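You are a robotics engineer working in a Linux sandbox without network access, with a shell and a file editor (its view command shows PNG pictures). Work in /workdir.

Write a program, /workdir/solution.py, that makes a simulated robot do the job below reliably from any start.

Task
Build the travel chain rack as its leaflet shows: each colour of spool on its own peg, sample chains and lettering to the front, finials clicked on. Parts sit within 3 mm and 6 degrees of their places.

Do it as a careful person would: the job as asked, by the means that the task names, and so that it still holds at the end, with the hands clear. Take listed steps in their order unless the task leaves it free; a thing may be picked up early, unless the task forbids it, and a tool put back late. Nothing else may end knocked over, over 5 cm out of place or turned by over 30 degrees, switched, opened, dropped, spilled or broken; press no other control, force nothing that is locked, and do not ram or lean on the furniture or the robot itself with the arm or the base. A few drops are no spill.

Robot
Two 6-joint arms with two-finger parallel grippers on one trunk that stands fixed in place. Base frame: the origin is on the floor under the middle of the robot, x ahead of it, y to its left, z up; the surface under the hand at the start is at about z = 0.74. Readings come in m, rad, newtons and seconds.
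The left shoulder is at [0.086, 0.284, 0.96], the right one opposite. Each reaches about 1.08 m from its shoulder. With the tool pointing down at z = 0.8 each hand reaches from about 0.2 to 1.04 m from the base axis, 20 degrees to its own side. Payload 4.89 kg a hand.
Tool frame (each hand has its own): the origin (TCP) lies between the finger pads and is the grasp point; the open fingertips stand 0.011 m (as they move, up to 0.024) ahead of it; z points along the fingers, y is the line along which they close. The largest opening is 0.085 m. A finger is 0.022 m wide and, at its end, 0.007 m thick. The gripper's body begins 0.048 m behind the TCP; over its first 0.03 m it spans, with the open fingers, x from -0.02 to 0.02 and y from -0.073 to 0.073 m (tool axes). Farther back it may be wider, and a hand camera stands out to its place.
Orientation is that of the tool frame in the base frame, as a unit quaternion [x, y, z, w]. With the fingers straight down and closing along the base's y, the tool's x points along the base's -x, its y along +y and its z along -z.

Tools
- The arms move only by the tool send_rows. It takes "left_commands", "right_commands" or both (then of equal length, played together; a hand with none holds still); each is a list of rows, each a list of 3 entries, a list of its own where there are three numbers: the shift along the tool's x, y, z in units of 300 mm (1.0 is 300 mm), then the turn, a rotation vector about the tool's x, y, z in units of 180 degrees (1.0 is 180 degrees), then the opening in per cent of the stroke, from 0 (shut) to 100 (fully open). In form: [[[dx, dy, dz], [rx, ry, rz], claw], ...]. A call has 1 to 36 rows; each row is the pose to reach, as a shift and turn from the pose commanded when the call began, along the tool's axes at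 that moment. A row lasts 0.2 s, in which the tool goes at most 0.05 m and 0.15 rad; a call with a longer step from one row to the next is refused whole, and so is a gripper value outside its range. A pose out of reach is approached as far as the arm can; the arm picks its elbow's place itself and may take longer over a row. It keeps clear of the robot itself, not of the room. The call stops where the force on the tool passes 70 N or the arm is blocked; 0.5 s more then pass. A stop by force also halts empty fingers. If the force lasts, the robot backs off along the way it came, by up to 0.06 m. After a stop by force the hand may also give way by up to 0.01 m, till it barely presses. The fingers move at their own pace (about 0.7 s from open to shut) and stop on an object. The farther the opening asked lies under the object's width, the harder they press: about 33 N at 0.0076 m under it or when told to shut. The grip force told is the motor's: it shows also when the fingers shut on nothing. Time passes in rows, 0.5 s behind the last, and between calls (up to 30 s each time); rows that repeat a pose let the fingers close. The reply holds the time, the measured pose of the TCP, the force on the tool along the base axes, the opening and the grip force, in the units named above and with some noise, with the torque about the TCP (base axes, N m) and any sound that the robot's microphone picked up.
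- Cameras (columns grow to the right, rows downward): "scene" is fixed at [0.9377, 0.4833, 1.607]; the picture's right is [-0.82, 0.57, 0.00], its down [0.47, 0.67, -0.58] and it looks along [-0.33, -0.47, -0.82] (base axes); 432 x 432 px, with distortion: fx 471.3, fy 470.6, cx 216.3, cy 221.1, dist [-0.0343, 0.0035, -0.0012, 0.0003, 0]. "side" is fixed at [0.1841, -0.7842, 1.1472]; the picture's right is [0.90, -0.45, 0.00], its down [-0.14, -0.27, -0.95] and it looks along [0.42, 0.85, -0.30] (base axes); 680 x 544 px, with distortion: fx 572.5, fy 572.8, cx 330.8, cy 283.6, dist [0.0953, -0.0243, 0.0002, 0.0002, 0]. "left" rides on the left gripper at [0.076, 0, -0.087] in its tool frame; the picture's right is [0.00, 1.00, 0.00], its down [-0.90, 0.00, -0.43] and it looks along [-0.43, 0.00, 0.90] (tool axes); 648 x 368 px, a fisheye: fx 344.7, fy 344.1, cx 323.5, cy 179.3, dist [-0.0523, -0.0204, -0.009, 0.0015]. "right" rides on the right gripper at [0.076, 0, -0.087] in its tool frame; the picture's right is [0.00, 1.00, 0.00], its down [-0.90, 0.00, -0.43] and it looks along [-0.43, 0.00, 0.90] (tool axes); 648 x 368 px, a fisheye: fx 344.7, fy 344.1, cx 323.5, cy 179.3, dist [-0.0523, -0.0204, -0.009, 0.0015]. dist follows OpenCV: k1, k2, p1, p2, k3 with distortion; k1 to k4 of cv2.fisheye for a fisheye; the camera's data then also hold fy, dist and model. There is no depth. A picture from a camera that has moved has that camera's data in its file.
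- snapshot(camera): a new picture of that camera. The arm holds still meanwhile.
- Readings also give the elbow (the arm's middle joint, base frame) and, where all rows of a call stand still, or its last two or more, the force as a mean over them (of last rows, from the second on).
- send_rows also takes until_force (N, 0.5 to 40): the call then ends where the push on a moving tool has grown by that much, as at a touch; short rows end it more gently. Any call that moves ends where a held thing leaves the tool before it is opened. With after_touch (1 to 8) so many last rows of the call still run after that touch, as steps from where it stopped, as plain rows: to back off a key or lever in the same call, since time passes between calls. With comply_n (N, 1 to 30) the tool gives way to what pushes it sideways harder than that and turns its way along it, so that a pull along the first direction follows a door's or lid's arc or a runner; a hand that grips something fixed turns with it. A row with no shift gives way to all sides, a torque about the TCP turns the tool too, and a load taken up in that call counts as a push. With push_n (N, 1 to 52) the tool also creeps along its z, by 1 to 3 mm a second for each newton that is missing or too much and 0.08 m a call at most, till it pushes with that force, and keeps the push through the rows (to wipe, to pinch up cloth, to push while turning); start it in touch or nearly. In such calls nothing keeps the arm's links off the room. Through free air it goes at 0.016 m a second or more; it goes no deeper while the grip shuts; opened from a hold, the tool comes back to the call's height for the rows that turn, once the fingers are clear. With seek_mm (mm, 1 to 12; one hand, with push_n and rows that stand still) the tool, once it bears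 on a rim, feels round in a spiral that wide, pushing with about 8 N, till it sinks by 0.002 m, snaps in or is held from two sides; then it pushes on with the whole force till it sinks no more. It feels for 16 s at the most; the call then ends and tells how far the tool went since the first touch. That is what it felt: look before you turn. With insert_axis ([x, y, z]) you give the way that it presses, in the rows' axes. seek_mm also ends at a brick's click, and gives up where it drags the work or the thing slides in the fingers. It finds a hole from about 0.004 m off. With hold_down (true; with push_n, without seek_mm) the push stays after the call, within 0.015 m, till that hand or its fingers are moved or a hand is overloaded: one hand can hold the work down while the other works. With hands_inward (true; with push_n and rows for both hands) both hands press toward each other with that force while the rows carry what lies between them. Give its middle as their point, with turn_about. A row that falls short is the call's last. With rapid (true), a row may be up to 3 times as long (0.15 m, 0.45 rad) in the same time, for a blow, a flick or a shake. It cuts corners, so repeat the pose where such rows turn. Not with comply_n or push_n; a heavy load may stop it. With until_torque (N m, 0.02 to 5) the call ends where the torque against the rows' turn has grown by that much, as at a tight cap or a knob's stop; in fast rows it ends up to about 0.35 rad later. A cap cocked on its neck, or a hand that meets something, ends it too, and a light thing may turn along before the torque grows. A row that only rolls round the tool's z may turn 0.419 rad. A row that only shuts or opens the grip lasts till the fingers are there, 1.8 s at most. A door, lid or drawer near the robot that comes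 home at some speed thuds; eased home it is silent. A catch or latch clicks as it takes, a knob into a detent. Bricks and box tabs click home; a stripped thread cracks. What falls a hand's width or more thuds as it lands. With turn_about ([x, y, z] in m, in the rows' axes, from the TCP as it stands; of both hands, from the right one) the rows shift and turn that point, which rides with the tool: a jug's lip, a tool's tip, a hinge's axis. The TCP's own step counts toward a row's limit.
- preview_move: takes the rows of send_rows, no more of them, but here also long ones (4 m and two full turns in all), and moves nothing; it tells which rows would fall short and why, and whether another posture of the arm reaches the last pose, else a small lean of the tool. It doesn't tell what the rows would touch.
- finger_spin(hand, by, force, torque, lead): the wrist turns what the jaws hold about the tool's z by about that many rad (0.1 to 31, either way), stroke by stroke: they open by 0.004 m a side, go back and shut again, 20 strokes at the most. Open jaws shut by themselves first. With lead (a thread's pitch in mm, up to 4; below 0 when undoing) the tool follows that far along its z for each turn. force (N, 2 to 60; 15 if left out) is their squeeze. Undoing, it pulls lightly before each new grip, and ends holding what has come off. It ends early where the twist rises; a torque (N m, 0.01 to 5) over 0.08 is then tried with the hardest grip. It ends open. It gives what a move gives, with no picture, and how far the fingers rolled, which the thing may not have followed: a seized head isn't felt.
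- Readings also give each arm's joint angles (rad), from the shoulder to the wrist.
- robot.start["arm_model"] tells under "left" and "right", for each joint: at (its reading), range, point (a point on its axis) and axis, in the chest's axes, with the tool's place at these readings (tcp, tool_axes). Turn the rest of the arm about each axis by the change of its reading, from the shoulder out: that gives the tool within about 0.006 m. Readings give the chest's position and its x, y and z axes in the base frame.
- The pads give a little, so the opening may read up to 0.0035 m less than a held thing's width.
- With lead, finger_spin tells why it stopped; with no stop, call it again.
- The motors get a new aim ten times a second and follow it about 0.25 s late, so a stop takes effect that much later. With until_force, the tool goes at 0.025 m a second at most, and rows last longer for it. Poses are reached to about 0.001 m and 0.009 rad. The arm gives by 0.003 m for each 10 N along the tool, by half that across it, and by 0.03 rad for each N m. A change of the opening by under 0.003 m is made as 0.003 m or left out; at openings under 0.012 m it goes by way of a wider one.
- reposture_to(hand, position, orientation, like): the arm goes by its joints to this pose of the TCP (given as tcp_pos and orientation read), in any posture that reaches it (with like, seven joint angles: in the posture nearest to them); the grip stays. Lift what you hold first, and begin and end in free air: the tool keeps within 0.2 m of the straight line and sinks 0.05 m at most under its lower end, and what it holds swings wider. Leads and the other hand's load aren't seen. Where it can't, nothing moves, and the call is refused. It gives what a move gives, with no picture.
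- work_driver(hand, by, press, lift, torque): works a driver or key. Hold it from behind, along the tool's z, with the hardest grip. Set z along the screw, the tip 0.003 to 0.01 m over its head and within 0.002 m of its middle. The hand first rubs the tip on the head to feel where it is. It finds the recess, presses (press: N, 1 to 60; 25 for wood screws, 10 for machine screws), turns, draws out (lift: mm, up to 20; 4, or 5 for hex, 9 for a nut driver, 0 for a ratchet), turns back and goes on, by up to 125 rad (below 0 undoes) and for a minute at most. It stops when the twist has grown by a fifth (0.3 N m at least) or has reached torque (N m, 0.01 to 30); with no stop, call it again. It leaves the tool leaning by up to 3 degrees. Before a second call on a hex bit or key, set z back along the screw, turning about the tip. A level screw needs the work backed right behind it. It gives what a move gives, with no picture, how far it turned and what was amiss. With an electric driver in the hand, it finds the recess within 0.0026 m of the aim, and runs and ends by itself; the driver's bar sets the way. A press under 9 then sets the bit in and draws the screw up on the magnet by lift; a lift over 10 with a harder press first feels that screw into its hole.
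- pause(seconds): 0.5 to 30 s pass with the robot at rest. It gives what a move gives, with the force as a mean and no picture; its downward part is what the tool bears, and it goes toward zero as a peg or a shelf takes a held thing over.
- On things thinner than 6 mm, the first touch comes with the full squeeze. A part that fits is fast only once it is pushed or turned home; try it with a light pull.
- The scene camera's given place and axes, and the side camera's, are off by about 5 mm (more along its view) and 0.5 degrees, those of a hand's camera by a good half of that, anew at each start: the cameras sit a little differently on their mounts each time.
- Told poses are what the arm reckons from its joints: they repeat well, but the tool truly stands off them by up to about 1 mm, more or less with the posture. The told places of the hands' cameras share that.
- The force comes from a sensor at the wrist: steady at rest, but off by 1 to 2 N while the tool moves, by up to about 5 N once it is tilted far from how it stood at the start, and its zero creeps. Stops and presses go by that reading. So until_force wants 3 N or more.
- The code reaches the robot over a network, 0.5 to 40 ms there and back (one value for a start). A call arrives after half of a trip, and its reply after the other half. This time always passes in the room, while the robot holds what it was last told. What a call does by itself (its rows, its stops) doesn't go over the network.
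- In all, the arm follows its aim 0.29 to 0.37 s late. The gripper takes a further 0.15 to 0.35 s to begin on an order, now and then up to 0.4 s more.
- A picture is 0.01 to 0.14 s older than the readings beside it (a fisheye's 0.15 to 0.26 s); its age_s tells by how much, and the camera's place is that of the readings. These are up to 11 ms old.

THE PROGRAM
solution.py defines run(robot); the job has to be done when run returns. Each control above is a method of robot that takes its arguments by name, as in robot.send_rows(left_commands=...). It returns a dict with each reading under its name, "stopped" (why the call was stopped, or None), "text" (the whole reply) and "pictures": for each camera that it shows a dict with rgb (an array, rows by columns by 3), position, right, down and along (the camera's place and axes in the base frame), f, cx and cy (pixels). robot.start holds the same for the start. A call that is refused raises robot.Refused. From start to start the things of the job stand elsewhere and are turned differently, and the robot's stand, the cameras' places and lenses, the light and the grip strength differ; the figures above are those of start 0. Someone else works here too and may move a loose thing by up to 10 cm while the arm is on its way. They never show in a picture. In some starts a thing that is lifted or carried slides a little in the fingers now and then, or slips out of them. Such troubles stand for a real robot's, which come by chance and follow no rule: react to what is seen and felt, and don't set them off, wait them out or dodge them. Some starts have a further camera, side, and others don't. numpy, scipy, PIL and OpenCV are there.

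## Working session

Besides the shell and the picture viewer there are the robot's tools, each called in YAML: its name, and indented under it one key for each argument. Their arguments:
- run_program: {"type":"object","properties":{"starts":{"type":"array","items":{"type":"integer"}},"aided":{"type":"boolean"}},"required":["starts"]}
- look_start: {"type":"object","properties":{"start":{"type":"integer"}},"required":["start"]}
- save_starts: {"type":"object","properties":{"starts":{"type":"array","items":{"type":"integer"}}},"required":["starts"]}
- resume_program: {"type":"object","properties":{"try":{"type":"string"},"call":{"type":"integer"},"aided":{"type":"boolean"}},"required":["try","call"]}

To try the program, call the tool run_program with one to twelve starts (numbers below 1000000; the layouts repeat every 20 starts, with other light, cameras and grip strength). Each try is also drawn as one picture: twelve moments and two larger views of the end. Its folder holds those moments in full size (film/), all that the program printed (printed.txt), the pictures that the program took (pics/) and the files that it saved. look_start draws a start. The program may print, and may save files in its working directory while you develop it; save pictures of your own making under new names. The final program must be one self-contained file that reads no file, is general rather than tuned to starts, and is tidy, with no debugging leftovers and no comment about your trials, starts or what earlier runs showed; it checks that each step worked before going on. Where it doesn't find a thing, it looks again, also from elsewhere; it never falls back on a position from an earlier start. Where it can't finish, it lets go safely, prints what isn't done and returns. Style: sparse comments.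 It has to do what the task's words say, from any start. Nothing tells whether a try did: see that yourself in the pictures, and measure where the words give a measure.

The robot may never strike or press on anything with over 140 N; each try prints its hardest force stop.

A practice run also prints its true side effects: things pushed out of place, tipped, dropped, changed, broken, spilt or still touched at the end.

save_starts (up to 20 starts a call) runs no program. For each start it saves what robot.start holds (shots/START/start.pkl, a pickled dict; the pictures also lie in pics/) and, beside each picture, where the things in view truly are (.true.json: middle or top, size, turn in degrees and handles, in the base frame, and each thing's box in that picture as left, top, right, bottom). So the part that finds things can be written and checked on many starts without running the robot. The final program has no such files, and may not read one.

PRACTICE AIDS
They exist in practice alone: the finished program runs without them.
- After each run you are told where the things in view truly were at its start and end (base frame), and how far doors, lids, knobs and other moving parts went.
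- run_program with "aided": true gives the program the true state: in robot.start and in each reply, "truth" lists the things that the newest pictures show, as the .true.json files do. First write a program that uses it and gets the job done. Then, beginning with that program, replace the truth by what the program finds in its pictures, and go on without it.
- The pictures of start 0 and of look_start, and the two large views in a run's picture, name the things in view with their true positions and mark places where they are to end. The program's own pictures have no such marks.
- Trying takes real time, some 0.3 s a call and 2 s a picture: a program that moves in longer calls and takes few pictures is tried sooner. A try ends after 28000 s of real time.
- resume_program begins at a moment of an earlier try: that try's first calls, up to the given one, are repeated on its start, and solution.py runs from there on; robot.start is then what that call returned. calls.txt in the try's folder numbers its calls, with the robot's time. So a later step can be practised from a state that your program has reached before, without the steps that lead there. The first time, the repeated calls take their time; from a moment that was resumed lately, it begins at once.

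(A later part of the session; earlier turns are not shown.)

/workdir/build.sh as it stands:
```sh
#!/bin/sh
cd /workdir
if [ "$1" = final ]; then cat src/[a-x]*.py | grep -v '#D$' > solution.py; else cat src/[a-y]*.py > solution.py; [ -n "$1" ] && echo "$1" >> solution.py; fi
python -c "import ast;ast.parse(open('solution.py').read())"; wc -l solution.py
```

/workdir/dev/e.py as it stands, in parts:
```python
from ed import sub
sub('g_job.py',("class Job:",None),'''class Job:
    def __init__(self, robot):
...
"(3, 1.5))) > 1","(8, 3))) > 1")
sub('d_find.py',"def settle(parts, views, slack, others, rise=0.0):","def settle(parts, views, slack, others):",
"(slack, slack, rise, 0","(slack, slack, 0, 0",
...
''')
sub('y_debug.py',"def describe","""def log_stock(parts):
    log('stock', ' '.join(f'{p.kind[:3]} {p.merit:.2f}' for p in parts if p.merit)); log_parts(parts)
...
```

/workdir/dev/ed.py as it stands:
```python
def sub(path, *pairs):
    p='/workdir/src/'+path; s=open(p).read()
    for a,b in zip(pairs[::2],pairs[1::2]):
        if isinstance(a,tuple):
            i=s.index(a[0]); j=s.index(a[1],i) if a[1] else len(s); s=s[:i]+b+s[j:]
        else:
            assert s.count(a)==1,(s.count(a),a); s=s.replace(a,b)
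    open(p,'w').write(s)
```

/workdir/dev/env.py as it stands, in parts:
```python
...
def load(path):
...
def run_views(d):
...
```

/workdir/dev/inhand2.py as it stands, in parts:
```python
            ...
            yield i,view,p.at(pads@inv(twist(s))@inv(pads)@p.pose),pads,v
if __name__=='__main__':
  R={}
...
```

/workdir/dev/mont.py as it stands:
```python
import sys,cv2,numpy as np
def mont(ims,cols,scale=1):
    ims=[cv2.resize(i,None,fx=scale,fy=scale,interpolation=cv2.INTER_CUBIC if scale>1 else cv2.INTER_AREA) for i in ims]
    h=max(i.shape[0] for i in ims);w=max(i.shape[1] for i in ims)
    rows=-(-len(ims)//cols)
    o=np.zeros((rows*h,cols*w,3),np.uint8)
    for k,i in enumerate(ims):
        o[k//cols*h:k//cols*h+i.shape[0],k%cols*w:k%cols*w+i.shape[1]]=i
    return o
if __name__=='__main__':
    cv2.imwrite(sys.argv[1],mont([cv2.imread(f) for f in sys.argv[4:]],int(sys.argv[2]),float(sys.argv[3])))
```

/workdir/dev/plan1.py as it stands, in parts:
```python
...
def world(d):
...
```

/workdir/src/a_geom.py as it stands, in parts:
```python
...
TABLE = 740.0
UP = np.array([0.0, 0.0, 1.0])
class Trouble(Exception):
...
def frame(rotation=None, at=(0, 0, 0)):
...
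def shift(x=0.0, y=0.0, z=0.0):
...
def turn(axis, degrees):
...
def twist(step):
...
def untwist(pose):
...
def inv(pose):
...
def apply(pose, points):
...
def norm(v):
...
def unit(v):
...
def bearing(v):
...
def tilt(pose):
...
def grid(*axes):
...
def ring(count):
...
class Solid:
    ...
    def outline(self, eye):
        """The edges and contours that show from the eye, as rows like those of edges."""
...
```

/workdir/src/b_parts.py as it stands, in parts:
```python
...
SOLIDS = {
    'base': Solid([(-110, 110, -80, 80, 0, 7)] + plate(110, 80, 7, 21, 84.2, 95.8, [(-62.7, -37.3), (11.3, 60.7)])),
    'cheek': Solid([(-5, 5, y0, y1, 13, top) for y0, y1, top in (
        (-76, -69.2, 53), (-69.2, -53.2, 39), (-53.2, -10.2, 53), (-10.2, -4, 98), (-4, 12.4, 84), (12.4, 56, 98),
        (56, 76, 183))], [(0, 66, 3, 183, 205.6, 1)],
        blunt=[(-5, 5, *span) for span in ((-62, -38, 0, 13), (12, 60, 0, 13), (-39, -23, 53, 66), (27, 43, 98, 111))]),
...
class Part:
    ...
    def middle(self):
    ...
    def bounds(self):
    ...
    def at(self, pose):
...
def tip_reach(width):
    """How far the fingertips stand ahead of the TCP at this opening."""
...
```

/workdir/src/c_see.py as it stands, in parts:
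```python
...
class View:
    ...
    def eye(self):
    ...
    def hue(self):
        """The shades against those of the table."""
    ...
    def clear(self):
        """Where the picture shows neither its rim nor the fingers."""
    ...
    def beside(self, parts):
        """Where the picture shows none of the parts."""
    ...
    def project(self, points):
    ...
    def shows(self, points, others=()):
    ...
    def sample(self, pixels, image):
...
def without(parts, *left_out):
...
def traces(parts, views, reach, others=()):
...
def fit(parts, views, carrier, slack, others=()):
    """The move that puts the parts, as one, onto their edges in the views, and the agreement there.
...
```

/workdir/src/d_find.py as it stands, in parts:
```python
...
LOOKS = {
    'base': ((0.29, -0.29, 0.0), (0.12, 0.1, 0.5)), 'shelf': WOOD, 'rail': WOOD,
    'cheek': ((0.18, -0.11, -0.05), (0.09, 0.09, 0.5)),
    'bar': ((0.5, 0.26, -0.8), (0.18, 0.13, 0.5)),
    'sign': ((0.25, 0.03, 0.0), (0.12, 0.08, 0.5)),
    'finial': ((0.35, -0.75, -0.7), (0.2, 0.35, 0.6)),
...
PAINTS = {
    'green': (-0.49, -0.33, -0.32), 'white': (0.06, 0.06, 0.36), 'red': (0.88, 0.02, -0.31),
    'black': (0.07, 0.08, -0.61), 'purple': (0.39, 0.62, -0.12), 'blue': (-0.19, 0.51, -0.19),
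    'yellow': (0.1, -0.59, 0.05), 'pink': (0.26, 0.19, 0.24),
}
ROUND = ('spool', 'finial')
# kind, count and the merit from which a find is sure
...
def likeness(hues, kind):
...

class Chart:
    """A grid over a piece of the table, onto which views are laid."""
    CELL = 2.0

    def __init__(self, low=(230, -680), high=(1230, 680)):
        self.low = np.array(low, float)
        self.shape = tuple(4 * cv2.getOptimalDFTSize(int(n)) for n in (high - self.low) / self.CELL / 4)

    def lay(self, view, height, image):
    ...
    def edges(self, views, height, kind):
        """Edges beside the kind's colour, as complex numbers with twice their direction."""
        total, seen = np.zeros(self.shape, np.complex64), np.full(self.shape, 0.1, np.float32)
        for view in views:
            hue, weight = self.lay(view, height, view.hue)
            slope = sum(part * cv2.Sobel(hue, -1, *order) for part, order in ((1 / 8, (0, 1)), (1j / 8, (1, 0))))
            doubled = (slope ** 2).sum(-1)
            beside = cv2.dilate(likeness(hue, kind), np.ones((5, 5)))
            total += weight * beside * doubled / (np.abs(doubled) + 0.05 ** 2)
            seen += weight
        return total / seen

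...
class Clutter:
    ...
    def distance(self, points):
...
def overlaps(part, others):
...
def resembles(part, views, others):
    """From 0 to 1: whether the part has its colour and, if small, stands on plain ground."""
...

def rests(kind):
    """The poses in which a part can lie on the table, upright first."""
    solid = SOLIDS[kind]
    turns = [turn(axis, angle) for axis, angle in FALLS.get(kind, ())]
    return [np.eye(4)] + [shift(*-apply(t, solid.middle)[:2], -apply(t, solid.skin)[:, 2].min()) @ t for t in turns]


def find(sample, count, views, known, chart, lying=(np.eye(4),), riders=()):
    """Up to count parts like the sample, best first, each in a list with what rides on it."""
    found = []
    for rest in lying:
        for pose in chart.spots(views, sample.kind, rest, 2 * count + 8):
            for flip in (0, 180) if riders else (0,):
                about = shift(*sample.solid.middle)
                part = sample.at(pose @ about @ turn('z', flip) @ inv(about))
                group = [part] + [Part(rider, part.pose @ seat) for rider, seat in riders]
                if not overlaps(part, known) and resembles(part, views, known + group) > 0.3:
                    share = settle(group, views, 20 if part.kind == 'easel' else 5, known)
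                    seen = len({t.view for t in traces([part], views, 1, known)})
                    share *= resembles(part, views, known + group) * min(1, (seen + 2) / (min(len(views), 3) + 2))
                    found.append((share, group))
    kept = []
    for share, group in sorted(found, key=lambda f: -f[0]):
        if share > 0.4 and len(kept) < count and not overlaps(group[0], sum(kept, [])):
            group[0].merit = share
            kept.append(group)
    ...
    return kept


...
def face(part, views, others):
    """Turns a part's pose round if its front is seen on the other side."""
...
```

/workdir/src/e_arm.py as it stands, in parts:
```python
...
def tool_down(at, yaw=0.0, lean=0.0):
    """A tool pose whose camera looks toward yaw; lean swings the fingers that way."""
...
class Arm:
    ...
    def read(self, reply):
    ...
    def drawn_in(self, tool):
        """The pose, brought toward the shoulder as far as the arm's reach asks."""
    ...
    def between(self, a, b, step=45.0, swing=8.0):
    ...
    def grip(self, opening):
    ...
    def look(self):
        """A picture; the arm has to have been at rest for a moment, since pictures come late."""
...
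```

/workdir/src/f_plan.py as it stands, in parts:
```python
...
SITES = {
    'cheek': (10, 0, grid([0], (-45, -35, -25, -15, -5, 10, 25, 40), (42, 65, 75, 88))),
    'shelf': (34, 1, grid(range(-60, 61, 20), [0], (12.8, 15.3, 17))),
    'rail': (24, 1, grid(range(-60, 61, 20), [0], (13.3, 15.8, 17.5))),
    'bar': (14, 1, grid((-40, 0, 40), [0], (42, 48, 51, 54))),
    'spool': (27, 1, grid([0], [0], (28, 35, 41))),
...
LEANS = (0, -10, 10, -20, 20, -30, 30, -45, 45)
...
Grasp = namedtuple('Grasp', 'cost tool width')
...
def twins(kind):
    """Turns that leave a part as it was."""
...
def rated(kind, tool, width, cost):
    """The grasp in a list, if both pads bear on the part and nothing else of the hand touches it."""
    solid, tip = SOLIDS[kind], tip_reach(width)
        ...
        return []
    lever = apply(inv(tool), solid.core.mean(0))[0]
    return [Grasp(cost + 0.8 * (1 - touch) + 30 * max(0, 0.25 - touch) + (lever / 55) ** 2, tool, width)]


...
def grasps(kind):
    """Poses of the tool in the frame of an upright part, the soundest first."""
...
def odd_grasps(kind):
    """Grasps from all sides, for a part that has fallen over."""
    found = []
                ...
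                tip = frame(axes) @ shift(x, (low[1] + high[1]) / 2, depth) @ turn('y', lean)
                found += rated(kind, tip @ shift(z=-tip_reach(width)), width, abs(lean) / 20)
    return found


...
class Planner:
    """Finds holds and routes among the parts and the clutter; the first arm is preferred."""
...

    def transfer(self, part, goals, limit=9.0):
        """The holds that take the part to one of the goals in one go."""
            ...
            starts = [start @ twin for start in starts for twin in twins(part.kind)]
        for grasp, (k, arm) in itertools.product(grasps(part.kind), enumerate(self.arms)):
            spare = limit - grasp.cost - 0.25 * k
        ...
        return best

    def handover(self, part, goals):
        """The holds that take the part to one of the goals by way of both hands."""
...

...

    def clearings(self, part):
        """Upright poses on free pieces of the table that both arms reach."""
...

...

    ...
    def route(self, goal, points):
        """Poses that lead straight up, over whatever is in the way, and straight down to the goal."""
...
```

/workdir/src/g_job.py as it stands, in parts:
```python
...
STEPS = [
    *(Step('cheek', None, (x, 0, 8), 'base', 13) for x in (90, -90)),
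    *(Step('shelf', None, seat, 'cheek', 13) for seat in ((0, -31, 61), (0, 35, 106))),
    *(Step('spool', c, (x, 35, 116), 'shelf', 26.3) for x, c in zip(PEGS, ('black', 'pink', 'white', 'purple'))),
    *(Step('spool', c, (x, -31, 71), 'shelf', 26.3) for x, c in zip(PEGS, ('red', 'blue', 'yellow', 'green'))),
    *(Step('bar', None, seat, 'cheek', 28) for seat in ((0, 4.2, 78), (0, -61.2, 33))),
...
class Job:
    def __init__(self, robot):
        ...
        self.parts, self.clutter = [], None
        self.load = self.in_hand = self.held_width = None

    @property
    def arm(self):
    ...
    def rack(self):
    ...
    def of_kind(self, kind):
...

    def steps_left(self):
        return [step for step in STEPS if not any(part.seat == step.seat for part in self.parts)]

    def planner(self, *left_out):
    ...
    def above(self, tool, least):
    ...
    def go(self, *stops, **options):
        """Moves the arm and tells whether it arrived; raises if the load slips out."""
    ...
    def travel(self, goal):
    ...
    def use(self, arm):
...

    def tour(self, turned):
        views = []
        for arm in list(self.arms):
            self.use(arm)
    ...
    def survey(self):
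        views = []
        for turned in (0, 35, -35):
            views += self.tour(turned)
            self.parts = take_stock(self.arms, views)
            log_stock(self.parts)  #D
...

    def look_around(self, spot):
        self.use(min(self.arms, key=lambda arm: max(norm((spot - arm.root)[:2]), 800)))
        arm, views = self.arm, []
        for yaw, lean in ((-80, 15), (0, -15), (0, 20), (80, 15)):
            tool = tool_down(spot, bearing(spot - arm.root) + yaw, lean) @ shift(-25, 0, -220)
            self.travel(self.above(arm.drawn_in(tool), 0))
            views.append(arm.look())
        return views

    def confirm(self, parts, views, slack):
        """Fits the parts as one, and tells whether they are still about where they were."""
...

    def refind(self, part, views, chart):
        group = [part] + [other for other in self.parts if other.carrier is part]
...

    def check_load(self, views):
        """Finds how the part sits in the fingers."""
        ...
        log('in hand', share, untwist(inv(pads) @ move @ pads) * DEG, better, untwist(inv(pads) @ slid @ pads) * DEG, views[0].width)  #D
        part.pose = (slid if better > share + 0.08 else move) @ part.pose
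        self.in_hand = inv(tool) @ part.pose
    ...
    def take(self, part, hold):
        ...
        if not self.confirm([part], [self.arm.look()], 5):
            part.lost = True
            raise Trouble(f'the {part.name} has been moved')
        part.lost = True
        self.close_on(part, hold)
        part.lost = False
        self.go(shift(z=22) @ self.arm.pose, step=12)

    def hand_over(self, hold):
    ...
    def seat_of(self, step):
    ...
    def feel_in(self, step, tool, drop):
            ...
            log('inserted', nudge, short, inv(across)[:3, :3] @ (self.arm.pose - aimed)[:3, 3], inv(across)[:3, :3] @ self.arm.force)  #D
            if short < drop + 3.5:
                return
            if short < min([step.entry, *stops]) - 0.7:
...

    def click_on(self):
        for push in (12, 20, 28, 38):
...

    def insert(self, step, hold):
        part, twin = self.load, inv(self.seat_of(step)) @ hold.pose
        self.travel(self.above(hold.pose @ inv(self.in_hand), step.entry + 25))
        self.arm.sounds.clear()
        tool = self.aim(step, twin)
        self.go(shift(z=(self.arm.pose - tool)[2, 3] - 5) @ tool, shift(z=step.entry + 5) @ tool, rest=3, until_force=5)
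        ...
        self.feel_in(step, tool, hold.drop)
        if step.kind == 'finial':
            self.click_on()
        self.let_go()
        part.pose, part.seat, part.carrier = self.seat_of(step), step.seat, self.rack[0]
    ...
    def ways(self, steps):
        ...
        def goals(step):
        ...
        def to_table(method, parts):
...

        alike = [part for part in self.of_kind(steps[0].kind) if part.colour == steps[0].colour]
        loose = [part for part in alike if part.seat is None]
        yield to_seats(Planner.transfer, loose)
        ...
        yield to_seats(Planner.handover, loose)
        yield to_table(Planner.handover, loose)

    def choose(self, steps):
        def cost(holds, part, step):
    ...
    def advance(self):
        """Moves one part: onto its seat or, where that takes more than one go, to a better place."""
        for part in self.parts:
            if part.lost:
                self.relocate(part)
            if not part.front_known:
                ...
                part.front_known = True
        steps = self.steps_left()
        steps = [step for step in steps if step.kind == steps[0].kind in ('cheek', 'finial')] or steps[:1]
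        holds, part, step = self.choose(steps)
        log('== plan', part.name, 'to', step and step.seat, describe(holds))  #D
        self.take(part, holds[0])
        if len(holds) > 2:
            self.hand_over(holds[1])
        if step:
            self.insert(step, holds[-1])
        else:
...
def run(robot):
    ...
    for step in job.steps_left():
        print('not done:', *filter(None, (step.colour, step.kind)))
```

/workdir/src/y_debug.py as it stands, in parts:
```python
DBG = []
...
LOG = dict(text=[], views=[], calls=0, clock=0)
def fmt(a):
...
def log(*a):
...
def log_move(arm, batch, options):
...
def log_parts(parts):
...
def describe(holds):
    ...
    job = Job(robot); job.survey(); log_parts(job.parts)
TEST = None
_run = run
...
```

View /workdir/v/a.png

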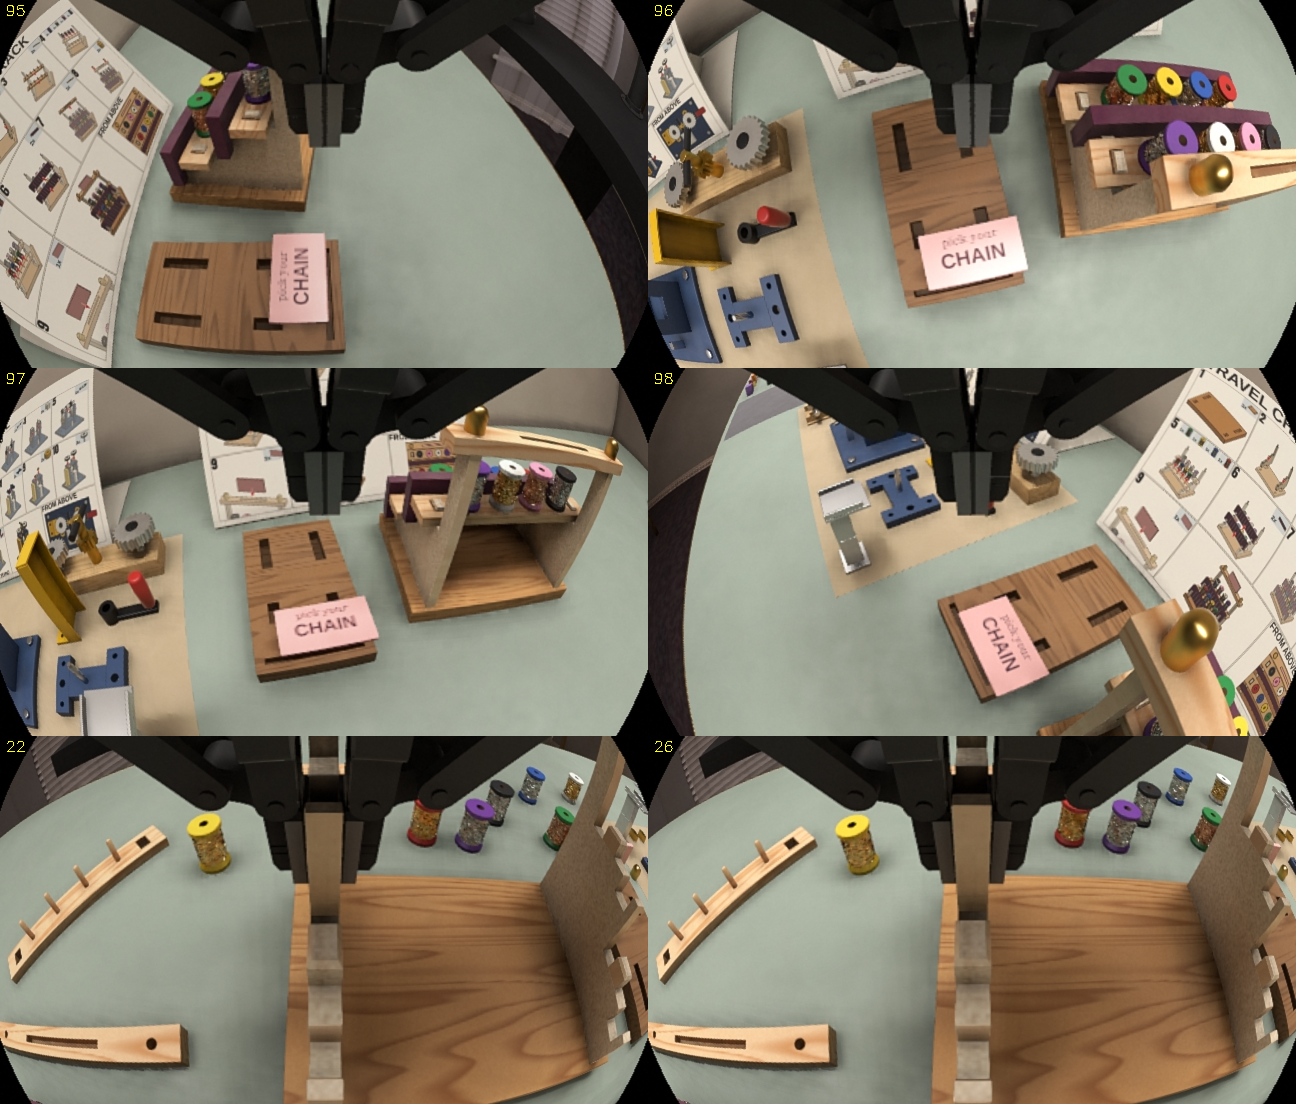

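```bash
cd /workdir && export OMP_NUM_THREADS=1 && grep -E "refind|front" runs/012_start62/log.txt | cut -c1-200; cat > src/d_hunt.py <<'E'

class Hunt:
    """Looks for a part that may lie any way, on or against other things."""
    CELL, BLURS = 4.0, (9, 6, 4, 2.5, 1.5)

    def __init__(self, part, views, known):
        self.part, self.views, self.known = part, views, known
        self.random = np.random.default_rng(0)
        self.body = part.solid.core
        if part.colour:
            self.body = np.concatenate([ring(12) * 11.5 + (0, 0, z) for z in (2, 41)])
        self.maps = [self.mapped(view) for view in views]

    def mapped(self, view):
        """At each blur: where the view shows the part's colour, and the edges beside it."""
        like = likeness(view.hue, self.part.colour or self.part.kind) * (1 - likeness(view.hue, 'table'))
        alike = [other for other in self.known if likeness(np.float32(look_of(other)), self.part.colour or self.part.kind) > 0.2]
        like *= 0.35 + 0.65 * view.beside(alike)
        edges = edges_of(view.hue, like, 0.04) * view.clear
        stack = np.dstack([like * view.clear + 0.3 * (1 - view.clear), edges.real, edges.imag])
        return [cv2.GaussianBlur(stack, (0, 0), blur) * np.float32([1, 0.5 + blur / 2, 0.5 + blur / 2]) for blur in self.BLURS]

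    def seeds(self, spot, count):
        """Poses that put the part where all views show its colour."""
        low = np.r_[spot[:2] - 240, TABLE - self.CELL / 2]
        axes = [np.arange(a, a + span, self.CELL) for a, span in zip(low, (480, 480, 260))]
        points = grid(*axes).reshape(len(axes[0]), -1, 3)
        mass = np.mean([np.log(0.05 + np.abs(view.sample(view.project(points), maps[-2][..., 0])))
                        for view, maps in zip(self.views, self.maps)], 0)
        mass, points = np.exp(mass.ravel()), points.reshape(-1, 3)
        for other in self.known:
            near = ((points > other.bounds[0]) & (points < other.bounds[1])).all(1)
            mass[near] *= other.distance(points[near]) > 0
        mass[points[:, 2] < TABLE] = 0
        starts = points[self.random.choice(len(mass), 3000, p=mass ** 8 / (mass ** 8).sum())]
        mass = ndimage.gaussian_filter(mass.reshape([*map(len, axes)]), 0.7)
        body = self.body - self.part.solid.middle
        turns = Rotation.random(len(starts), self.random).as_matrix()
        middles = starts - np.einsum('nij,nj->ni', turns, self.random.choice(body, len(starts)))
        scores = np.zeros(len(starts))
        for k, size in enumerate(np.geomspace(16, 2, 60)):
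            step = self.random.normal(size=(len(scores), 6)) * size * self.strides()
            tried = turns @ Rotation.from_rotvec(step[:, 3:]).as_matrix(), middles + step[:, :3]
            cells = (body @ tried[0].transpose(0, 2, 1) + tried[1][:, None] - low) / self.CELL
            score = ndimage.map_coordinates(mass, cells.T, order=0).mean(0)
            better = score > scores
            turns[better], middles[better], scores[better] = tried[0][better], tried[1][better], score[better]
            keep = np.argsort(-scores)[:int(0.96 * len(scores))]
            turns, middles, scores = turns[keep], middles[keep], scores[keep]
        poses = []
        for pose in (frame(*found) @ shift(*-self.part.solid.middle) for found in zip(turns, middles)):
            if len(poses) < count and all(self.part.at(other).distance(apply(pose, self.body)).max() > 5 for other in poses):
                poses.append(pose)
        return poses

    def strides(self):
        """Steps along and about the part's axes that move it about equally."""
        spans = (self.part.solid.high - self.part.solid.low) ** 2
        return 0.5 * np.r_[1, 1, 1, 3 / np.sqrt(spans.sum() - spans)]

    def refined(self, pose):
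        """The pose drawn onto the part's colour and edges, from coarse to fine."""
        solid = self.part.solid
        for level, blur in enumerate(self.BLURS):
            sights = []
            for view, maps in zip(self.views, self.maps):
                rows = solid.outline(apply(inv(pose), view.eye))
                rows = rows[::len(rows) // 90 + 1]
                rows = rows[view.shows(apply(pose, rows[:, 0]), self.known)]
                body = self.body[::2][view.shows(apply(pose, self.body[::2]), self.known)]
                if len(rows) and len(body):
                    ends = view.project(apply(pose, [rows[:, 0], rows[:, 0] + rows[:, 1]]))
                    doubled = -(unit(ends[1] - ends[0]) @ (1j, 1)) ** 2
                    weights = np.r_[np.c_[0 * doubled.real, doubled.real, doubled.imag] / len(rows), np.tile((0.5 / len(body), 0, 0), (len(body), 1))]
                    sights.append((view, maps[level], np.r_[rows[:, 0], body] - solid.middle, weights))
            centred, mean, spread = pose @ shift(*solid.middle), np.zeros(6), 1.5 * blur * self.strides()
            for _ in range(3):
                steps = mean + spread * self.random.normal(size=(100, 6))
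                turns = centred[:3, :3] @ Rotation.from_rotvec(steps[:, 3:]).as_matrix()
                score = np.zeros(len(steps))
                for view, image, points, weights in sights:
                    pixels = view.project(points @ turns.transpose(0, 2, 1) + apply(centred, steps[:, :3])[:, None])
                    score += (view.sample(pixels, image) * weights).sum((1, 2))
                best = steps[np.argsort(-score)[:10]]
                mean, spread = best.mean(0), (best.std(0) + 0.3 * spread) / 1.2
            pose = centred @ twist(mean) @ shift(*-solid.middle)
        return pose

    def find(self, spot):
        found = []
        for seed in self.seeds(spot, 16):
            part = self.part.at(self.refined(seed))
            carrier = part.pose @ shift(*part.solid.middle)
            move, share = fit([part], self.views, carrier, np.r_[1, 1, 1, np.degrees(2 * self.strides()[3:])], self.known)
            part.pose = move @ part.pose
            part.merit = merit_of(part, share, self.views, self.known)
            if part.bounds[0, 2] > TABLE - 12 and not overlaps(part, self.known):
                found.append(part)
        return sorted(found, key=lambda part: -part.merit)

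E
python - <<'E'
import sys;sys.path.insert(0,'dev')
from ed import sub
sub('d_find.py',"ROUND = (","LOOKS.update({paint: (hue, (0.06 + 0.25 * norm(hue[:2]),) * 2 + (0.4,)) for paint, hue in PAINTS.items()})\nROUND = (",
"class Chart:",'''def look_of(part):
    return LOOKS.get(part.colour or part.kind, LOOKS['easel'])[0]


def edges_of(hue, like, faint):
    """Edges beside a colour, as complex numbers with twice their direction."""
    slope = sum(part * cv2.Sobel(hue, -1, *order) for part, order in ((1 / 8, (0, 1)), (1j / 8, (1, 0))))
    doubled = (slope ** 2).sum(-1)
    return cv2.dilate(like, np.ones((5, 5))) * doubled / (np.abs(doubled) + faint ** 2)


class Chart:''',
('        """Edges beside the kind\'s colour, as complex','        total, seen'),'',
("            slope = sum(part * cv2.Sobel(hue, -1, *order) for part, order in ((1 / 8, (0, 1)), (1j / 8, (1, 0))))\n            doubled","            seen += weight"),
"            total += weight * edges_of(hue, likeness(hue, kind), 0.05)\n",
("                    seen = len({t.view","    kept = []"),"                    found.append((merit_of(part, share, views, known + group[1:]), group))\n",
"def rests(kind):",'''def merit_of(part, share, views, others):
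    seen = len({t.view for t in traces([part], views, 1, others)})
    return share * resembles(part, views, others) * min(1, (seen + 2) / (min(len(views), 3) + 2))


def rests(kind):''')
E
cat > dev/hunt1.py <<'E'
from env import *
def trial(V,P,p,spot,tag):
    t0=time.time();K=without(P,p);H=Hunt(p,V,K);F=H.find(spot)
    print(tag,p.name,f'{time.time()-t0:.0f}s','true',fmt(p.middle),*[f'| {f.merit:.2f} d{p.distance(apply(f.pose,f.solid.skin)).max():.1f} {fmt(f.middle)} t{tilt(f.pose):.0f}' for f in F[:3]],flush=True)
if __name__=='__main__':
    V=run_views('012_start62');P=V[98].parts;p=[p for p in P if p.kind=='sign']
    p=p[0] if p else Part('sign',shift(690,215,760));trial(V[95:99],P,p,np.array([674,215,760]),62)
    V=run_views('012_start75');P=V[70].parts;p=Part('bar',shift(750,-370,740));trial(V[67:71],P,p,np.array([830,-350,760]),75)
    V=run_views('012_start65');P=V[-1].parts
    for n in ('sign','rail','finial','white spool','red spool','bar'):
        p=[p for p in P if p.name==n][0];trial(V[-4:],P,p,p.middle+30,65)
E
python dev/hunt1.py
```

```text
46s v12 front base 8.99
46s v12 front sign 0.72
46s v12 front bar -0.47
46s v12 front bar 0.53
485s v57 refind red spool [(0.99, '[565.7 -25.7 761.5]', 0)]
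822s v98 refind sign [(0.35, '[932.6 460.5 765.0]', 0), (0.32, '[631.4 492.2 765.0]', 0), (0.29, '[592.8 428.3 742.5]', 90)]
871s v111 refind sign [(0.53, '[689.6 558.3 742.5]', 90), (0.5, '[979.0 571.7 742.5]', 90), (0.42, '[1038.3 556.4 765.0]', 0)]
871s v111 front sign 1.58
62 sign 6s true [690.0 215.0 785.0] | 0.98 d44.8 [698.0 215.0 761.5] t90 | 0.98 d44.8 [697.9 215.0 761.5] t90 | 0.98 d44.9 [697.9 215.0 761.6] t90
75 bar 5s true [750.0 -370.0 766.0] | 0.64 d103.9 [750.3 -370.2 750.3] t76 | 0.58 d106.8 [750.4 -367.3 749.0] t91 | 0.52 d104.7 [750.0 -369.1 748.5] t101
65 sign 4s true [795.7 23.4 961.0] | 0.19 d297.4 [961.5 242.7 920.6] t41 | 0.19 d316.3 [976.2 253.4 905.8] t40 | 0.19 d313.3 [973.6 252.3 908.6] t39
65 rail 4s true [795.0 23.2 938.0] | 0.07 d342.6 [974.4 266.7 882.9] t134 | 0.07 d328.0 [963.2 261.5 894.4] t134 | 0.07 d320.6 [960.2 256.4 911.4] t110
65 finial 2s true [777.7 110.8 956.0] | 0.54 d321.9 [794.2 378.8 779.7] t101 | 0.41 d326.4 [827.5 371.9 766.1] t129 | 0.38 d314.8 [821.1 364.1 775.4] t130
65 white spool 4s true [769.6 -3.6 877.5] | 0.41 d309.2 [590.9 232.0 935.8] t125 | 0.29 d318.5 [588.2 242.3 928.7] t56 | 0.28 d39.7 [770.8 4.3 913.5] t26
65 red spool 4s true [689.5 62.0 832.5] | 0.94 d2.2 [689.9 62.3 834.2] t179 | 0.94 d1.8 [689.9 62.0 834.2] t180 | 0.93 d1.7 [690.0 62.1 833.9] t179
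65 bar 6s true [735.3 10.6 844.0] | 0.86 d18.5 [744.8 12.5 845.2] t20 | 0.84 d18.9 [745.0 12.5 844.6] t20 | 0.83 d19.0 [745.0 12.5 844.4] t20
```

```bash
cd /workdir && export OMP_NUM_THREADS=1 && python - <<'E'
import sys;sys.path.insert(0,'dev')
from ed import sub
sub('f_plan.py',
"""    found = []
    for axes, x in itertools.product(Rotation.create_group('O').as_matrix(), np.arange(-150, 151, 12.5)):
""","""    found = []
    places = np.arange(-12, 13) * (3.5 if kind in ROUND else 12.5)
    for axes, x in itertools.product(Rotation.create_group('O').as_matrix(), places):
""",
"""                found += rated(kind, tip @ shift(z=-tip_reach(width)), width, abs(lean) / 20)
    return found
""","""                found += rated(kind, tip @ shift(z=-tip_reach(width)), width, abs(lean) / 20)
    return sorted(found, key=lambda grasp: grasp.cost)
""",
"    def transfer(self, part, goals, limit=9.0):","    def transfer(self, part, goals, choice=grasps, limit=9.0):",
"itertools.product(grasps(part.kind), enumerate(self.arms))","itertools.product(choice(part.kind), enumerate(self.arms))",
"    def handover(self, part, goals):",'''    def rescue(self, part, goals):
        """The holds that take the part out of a tight place and lay it down, any way up, at one of the goals."""
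        spins = twins(part.kind)[::6] if part.kind in ROUND else [np.eye(4)]
        return self.transfer(part, [goal @ rest @ spin for goal in goals for rest in rests(part.kind) for spin in spins],
                             odd_grasps, 16.0)

    def handover(self, part, goals):''',
"    def clearings(self, part):",'''    def pressing(self, finial):
        """The hold with which the shut fingers press on a finial's dome."""
        poses, holds = [finial.pose @ twin for twin in twins('finial')], []
        for (k, arm), lean in itertools.product(enumerate(self.arms), LEANS[:7]):
            grasp = Grasp(k + abs(lean) / 8, tool_down((0, 0, 14), 0, lean) @ shift(z=-8 - tip_reach(0)), 0)
            holds.append(self.hold(arm, grasp, poses, 20, (0,)))
        if not any(holds):
            raise Trouble('there is no way to press the finial')
        return min(filter(None, holds), key=lambda hold: hold.cost + hold.grasp.cost)

    def clearings(self, part):''')
sub('g_job.py',
("    def look_around(self, spot):","    def confirm("),'''    def look_around(self, spot):
        self.use(min(self.arms, key=lambda arm: max(norm((spot - arm.root)[:2]), 800)))
        arm, views, turned = self.arm, [], next(self.variety)
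        for yaw, lean in ((-80, 15), (0, -15), (0, 20), (80, 15)):
            tool = tool_down(spot, bearing(spot - arm.root) + yaw + turned, lean) @ shift(-25, 0, -220)
            self.travel(self.above(arm.drawn_in(tool), 0))
            views.append(arm.look())
        return views

''',
"        self.load = self.in_hand = self.held_width = None\n","        self.load = self.in_hand = self.held_width = None\n        self.variety, self.unclicked = itertools.cycle((0, 35, -35)), 0\n",
"""    def tour(self, turned):
        views = []
""","""    def tour(self):
        views, turned = [], next(self.variety)
""",
"""        for turned in (0, 35, -35):
            views += self.tour(turned)
""","""        for _ in range(3):
            views += self.tour()
""",
("    def refind(self, part, views, chart):","    def check_load("),'''    def refind(self, part, views, chart, sure):
        """Moves a lost part to where it most likely lies; it stays lost unless that is sure."""
        group = [part] + [other for other in self.parts if other.carrier is part]
        riders = [(rider.kind, inv(part.pose) @ rider.pose) for rider in group[1:]]
        others = without(self.known, *group)
        found = find(part, 1, views, others, chart, rests(part.kind), riders)
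        log('refind', part.name, [(s, fmt(p.middle), round(tilt(p.pose))) for s, _, p in DBG[-1][:3]])  #D
        LOG['views'][-1].setdefault('hunts', []).append((part.kind, part.colour, part.pose, len(views), [(p.kind, p.pose, p.colour, p.seat) for p in others]))  #D
        if part.kind in SITES and not (found and found[0][0].merit > 0.85):
            found += [[new] for new in Hunt(part, views, others).find()]
            log('hunted', [(round(float(g[0].merit), 2), fmt(g[0].middle), round(tilt(g[0].pose))) for g in found[:4]])  #D
        if found:
            best = max(found, key=lambda new: new[0].merit)
            if part.kind == 'sign' and best[0].pose[:, 0] @ part.pose[:, 0] < 0:
                # it falls without spinning round, which tells its head from its foot
                best[0].pose = best[0].pose @ turn('z', 180)
            if best[0].merit > 0.4:
                for member, new in zip(group, best):
                    member.pose = new.pose
            if best[0].merit > sure:
                part.lost, part.front_known = False, bool(riders) or best[0].front_known
                face(part, views, self.known)

    def relocate(self, part):
        """Looks for a part that is not where it was, and for others that may have gone with it."""
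        for wide in (False, True, False):
            spot = part.middle * (1, 1, 0) + UP * (part.middle[2] if part.seat else TABLE + 20)
            views = self.tour() if wide else self.look_around(spot)
            if part.seat and self.confirm(self.rack if part.kind == 'base' else [part], views, 2):
                part.lost = False
                return
            if part.kind != 'base':
                part.seat = part.carrier = None
            for other in without(self.known, *self.rack):
                if norm(other.middle - spot) < 220 and other.kind not in ('easel', 'leaflet'):
                    if sum(t.count > 25 for t in traces([other], views, 1, without(self.known, other))) > 1:
                        other.lost = not self.confirm([other], views, 3)
            for other in self.parts:
                if other.lost:
                    self.refind(other, views, Chart() if wide else Chart(spot[:2] - 300, spot[:2] + 300), 0.8 if wide else 0.6)
            log_parts(self.known)  #D
            if not part.lost:
                return
        raise Trouble(f'the {part.name} is not to be seen')

''',
"        part.pose = (slid if better > share + 0.08 else move) @ part.pose","        # a cheek is seen edge-on, which tells little of a slide\n        part.pose = (slid if better > share + (0.2 if part.kind == 'cheek' else 0.08) else move) @ part.pose",
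"            if short < drop + 3.5:\n","            if short < max(drop + 3.5, min(step.entry - 5, 7) + np.clip(clear - 4 - step.entry, 0, 6)):\n",
("    def click_on(self):","    def insert("),'''    def click_on(self, finial):
        hold = self.planner(finial).pressing(finial)
        self.use(hold.arm)
        tool, self.arm.opening = hold.pose @ hold.grasp.tool, 0
        self.travel(self.above(tool, 25))
        for push in (22, 30, 40):
            self.go(shift(z=5) @ tool, until_force=5)
            self.go(shift(z=-0.65 * push) @ tool, step=0.9, until_force=push)
            log('pressed', push, (self.arm.pose - tool)[:3, 3], self.arm.force, self.arm.sounds)  #D
            self.go(shift(z=15) @ self.arm.pose, step=5)
            if any(word in sound for arm in self.arms for sound in arm.sounds for word in ('snap', 'click')):
                return True
        return False

''',
"        self.arm.sounds.clear()\n","        for arm in self.arms:\n            arm.sounds.clear()\n",
"""        if step.kind == 'finial':
            self.click_on()
""","",
"""            part.lost = True
            raise Trouble(f'the {part.name} is not on its seat')
""","""            part.lost = True
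            self.relocate(part)
        if not part.seat:
            raise Trouble(f'the {part.name} is not on its seat')
        if part.kind == 'finial' and not self.click_on(part):
            self.unclicked += 1
""",
"        yield to_table(Planner.handover, loose)\n","        yield to_table(Planner.handover, loose)\n        yield to_table(Planner.rescue, loose)\n",
("        for part in self.parts:\n            if part.lost:\n                self.relocate(part)","        holds, part, step = self.choose"),
"""        steps = self.steps_left()
        steps = [step for step in steps if step.kind == steps[0].kind in ('cheek', 'finial')] or steps[:1]
        for part in self.rack[:1] + self.fitting(steps[0]):
            if part.lost:
                self.relocate(part)
            if not part.front_known:
                face(part, self.look_around(part.middle), self.known)
                part.front_known = True
""",
"        alike = [part for part in self.of_kind(steps[0].kind) if part.colour == steps[0].colour]\n","        alike = self.fitting(steps[0])\n",
"    def steps_left(self):",'''    def fitting(self, step):
        return [part for part in self.of_kind(step.kind) if part.colour == step.colour]

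    def steps_left(self):''',
"        print('not done:', *filter(None, (step.colour, step.kind)))","        print('not done:', *filter(None, (step.colour, step.kind)))\n    if job.unclicked:\n        print(f'not done: {job.unclicked} of the finials gave no click')")
sub('d_hunt.py',"    def find(self, spot):","    def find(self):","self.seeds(spot, 16)","self.seeds(self.part.middle, 16)",
"            part.merit = merit_of(part, share, self.views, self.known)","            part.merit = merit_of(part, share, self.views, self.known) - 0.05")
E
grep -n "def face" -A9 src/d_find.py
```

```text
235:def face(part, views, others):
236-    """Turns a part's pose round if its front is seen on the other side."""
237-    if not part.front_known:
238-        evidence = front_evidence(part, views, others)
239-        log('front', part.name, evidence)  #D
240-        part.front_known = abs(evidence) > 0.2
241-        if evidence < 0:
242-            part.pose = part.pose @ turn('z', 180)
243-
244-
```

```bash
cd /workdir && export OMP_NUM_THREADS=1 && python - <<'E'
import sys;sys.path.insert(0,'dev')
from ed import sub
sub('g_job.py',("        if found:\n            best = max(","    def relocate("),'''        best, before = max(found, key=lambda new: new[0].merit, default=None), part.pose
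        if best and best[0].merit > 0.4:
            for member, new in zip(group, best):
                member.pose = new.pose
            part.lost, part.front_known = best[0].merit < sure, bool(riders) or best[0].front_known
            face(part, views, self.known)
            if part.kind == 'sign' and part.pose[:, 0] @ before[:, 0] < 0:
                # a sign falls without spinning round, which tells its head from its foot
                part.pose = part.pose @ shift(z=50) @ turn('y', 180)

''')
sub('y_debug.py',"TEST = None",'''def test_drops(robot):
    seed = int(np.asarray(robot.start['pictures']['left']['rgb']).sum()) % 100003
    rng = np.random.default_rng(seed)
    odds = dict(cheek=0.2, shelf=0.25, spool=0.25, bar=0.35, rail=0.5, finial=0.5, sign=0.7)
    odds.update(ODDS)
    take, travel, pending, done = Job.take, Job.travel, [], set()
    def take2(self, part, hold):
        take(self, part, hold)
        if part not in done and rng.random() < odds[part.kind]: pending.append(1)
        done.add(part)
    def travel2(self, goal):
        if pending and self.load:
            pending.clear(); arm = self.arm
            stops = [arm.pose] + self.planner().route(goal, self.body())
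            poses = [p for a, b in zip(stops, stops[1:]) for p in arm.between(a, b)]
            k = min(int(rng.integers(0, 8)), max(len(poses) - 4, 0)); poses = poses[:k + 3]
            rows = [[(s[:3] / 300).tolist(), (s[3:] / np.pi).tolist(), 0 if i < k else (self.held_width + 6) / .853] for i, s in enumerate(untwist(inv(arm.commanded) @ p) for p in poses)]
            start = arm.pose
            arm.read(robot.send_rows(**{f'{arm.side}_commands': rows})); arm.commanded = arm.pose if arm.reply['stopped'] else poses[-1]
            log_move(arm, poses, {}); log('== DROP', self.load.name, k, (arm.pose - start)[:3, 3])
            arm.grip(0)
            part, self.load = self.load, None
            if arm.width > 2: arm.grip(80); arm.grip(0)
            back = (start - arm.pose)[:3, 3]
            part.pose, part.lost = shift(*unit(back) * min(70, norm(back))) @ arm.pose @ self.in_hand, True
            raise Trouble(f'DROP {part.name}')
        travel(self, goal)
    Job.take, Job.travel = take2, travel2
    _run(robot)
ODDS = {}
TEST = None''')
E
sed -i 's/F=H.find(spot)/p=p.at(p.pose);H.part=p.at(shift(*(spot-p.middle))@p.pose);F=H.find()/' dev/hunt1.py; ./build.sh 'TEST = test_drops'; cat > dev/t2.py <<'E'
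from plan1 import *
job=world('011_start55')
for step in STEPS[:-1]:
    p=[p for p in job.of_kind(step.kind) if p.colour==step.colour and p.seat is None][0]
    p.pose=job.seat_of(step);p.seat=step.seat
for f in job.of_kind('finial'): print(describe([job.planner(f).pressing(f)]))
for kind in ('finial','spool','sign'):
    f=job.of_kind(kind)[0];f.seat=None;f.pose=shift(718-SOLIDS[kind].high[0],-100,740)@turn('z',90)@rests(kind)[1]
    t0=time.time();h=job.planner(f).rescue(f,job.planner().clearings(f));print(len(odd_grasps(kind)),h and describe(h),time.time()-t0)
E
python dev/t2.py
```

```text
1811 solution.py
cost 1.36 (c0.1 lean 20 open 0 drop 0 roll 14 str 754)
cost 0.84 (c0.3 lean 0 open 0 drop 0 roll -5 str 770)
1000 cost 1.86 left [-10.8 -6.9 11.0] (c0.3 lean 20 open 44 drop 0 roll -32 str 651) (c0.0 lean 20 open 28 drop 0 roll 0 str 416) 72.00752186775208
1248 cost -0.09 left [-4.3 3.5 21.5] (c0.2 lean 45 open 65 drop 0 roll -28 str 609) (c0.0 lean 0 open 49 drop 0 roll 0 str 507) 6.755719184875488
320 None 1.7229971885681152
```

```bash
cd /workdir && export OMP_NUM_THREADS=1 && python - <<'E'
import sys;sys.path.insert(0,'dev')
from ed import sub
sub('f_plan.py',"0.8 * (1 - touch) +","0.8 * max(0, 1 - touch) +",
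"""    places = np.arange(-12, 13) * (3.5 if kind in ROUND else 12.5)
    for axes, x in itertools.product(Rotation.create_group('O').as_matrix(), places):
""","""    sides = Rotation.create_group('O').as_matrix().round()
    if kind in ROUND:
        sides = sides[np.unique(sides[:, 2], axis=0, return_index=True)[1]]
    for axes, x in itertools.product(sides, np.arange(-12, 13) * (3.5 if kind in ROUND else 12.5)):
""")
E
./build.sh 'TEST = test_drops'; python dev/t2.py | tail -3
```

```text
1813 solution.py
250 cost 1.86 left [6.9 -10.8 11.0] (c0.3 lean 20 open 44 drop 0 roll -32 str 651) (c0.0 lean 20 open 28 drop 0 roll 0 str 416) 18.403443813323975
314 cost 0.06 left [-4.3 -7.0 21.5] (c0.0 lean 15 open 65 drop 0 roll -31 str 663) (c0.0 lean 0 open 49 drop 0 roll 0 str 504) 3.73063325881958
320 None 2.0205881595611572
```

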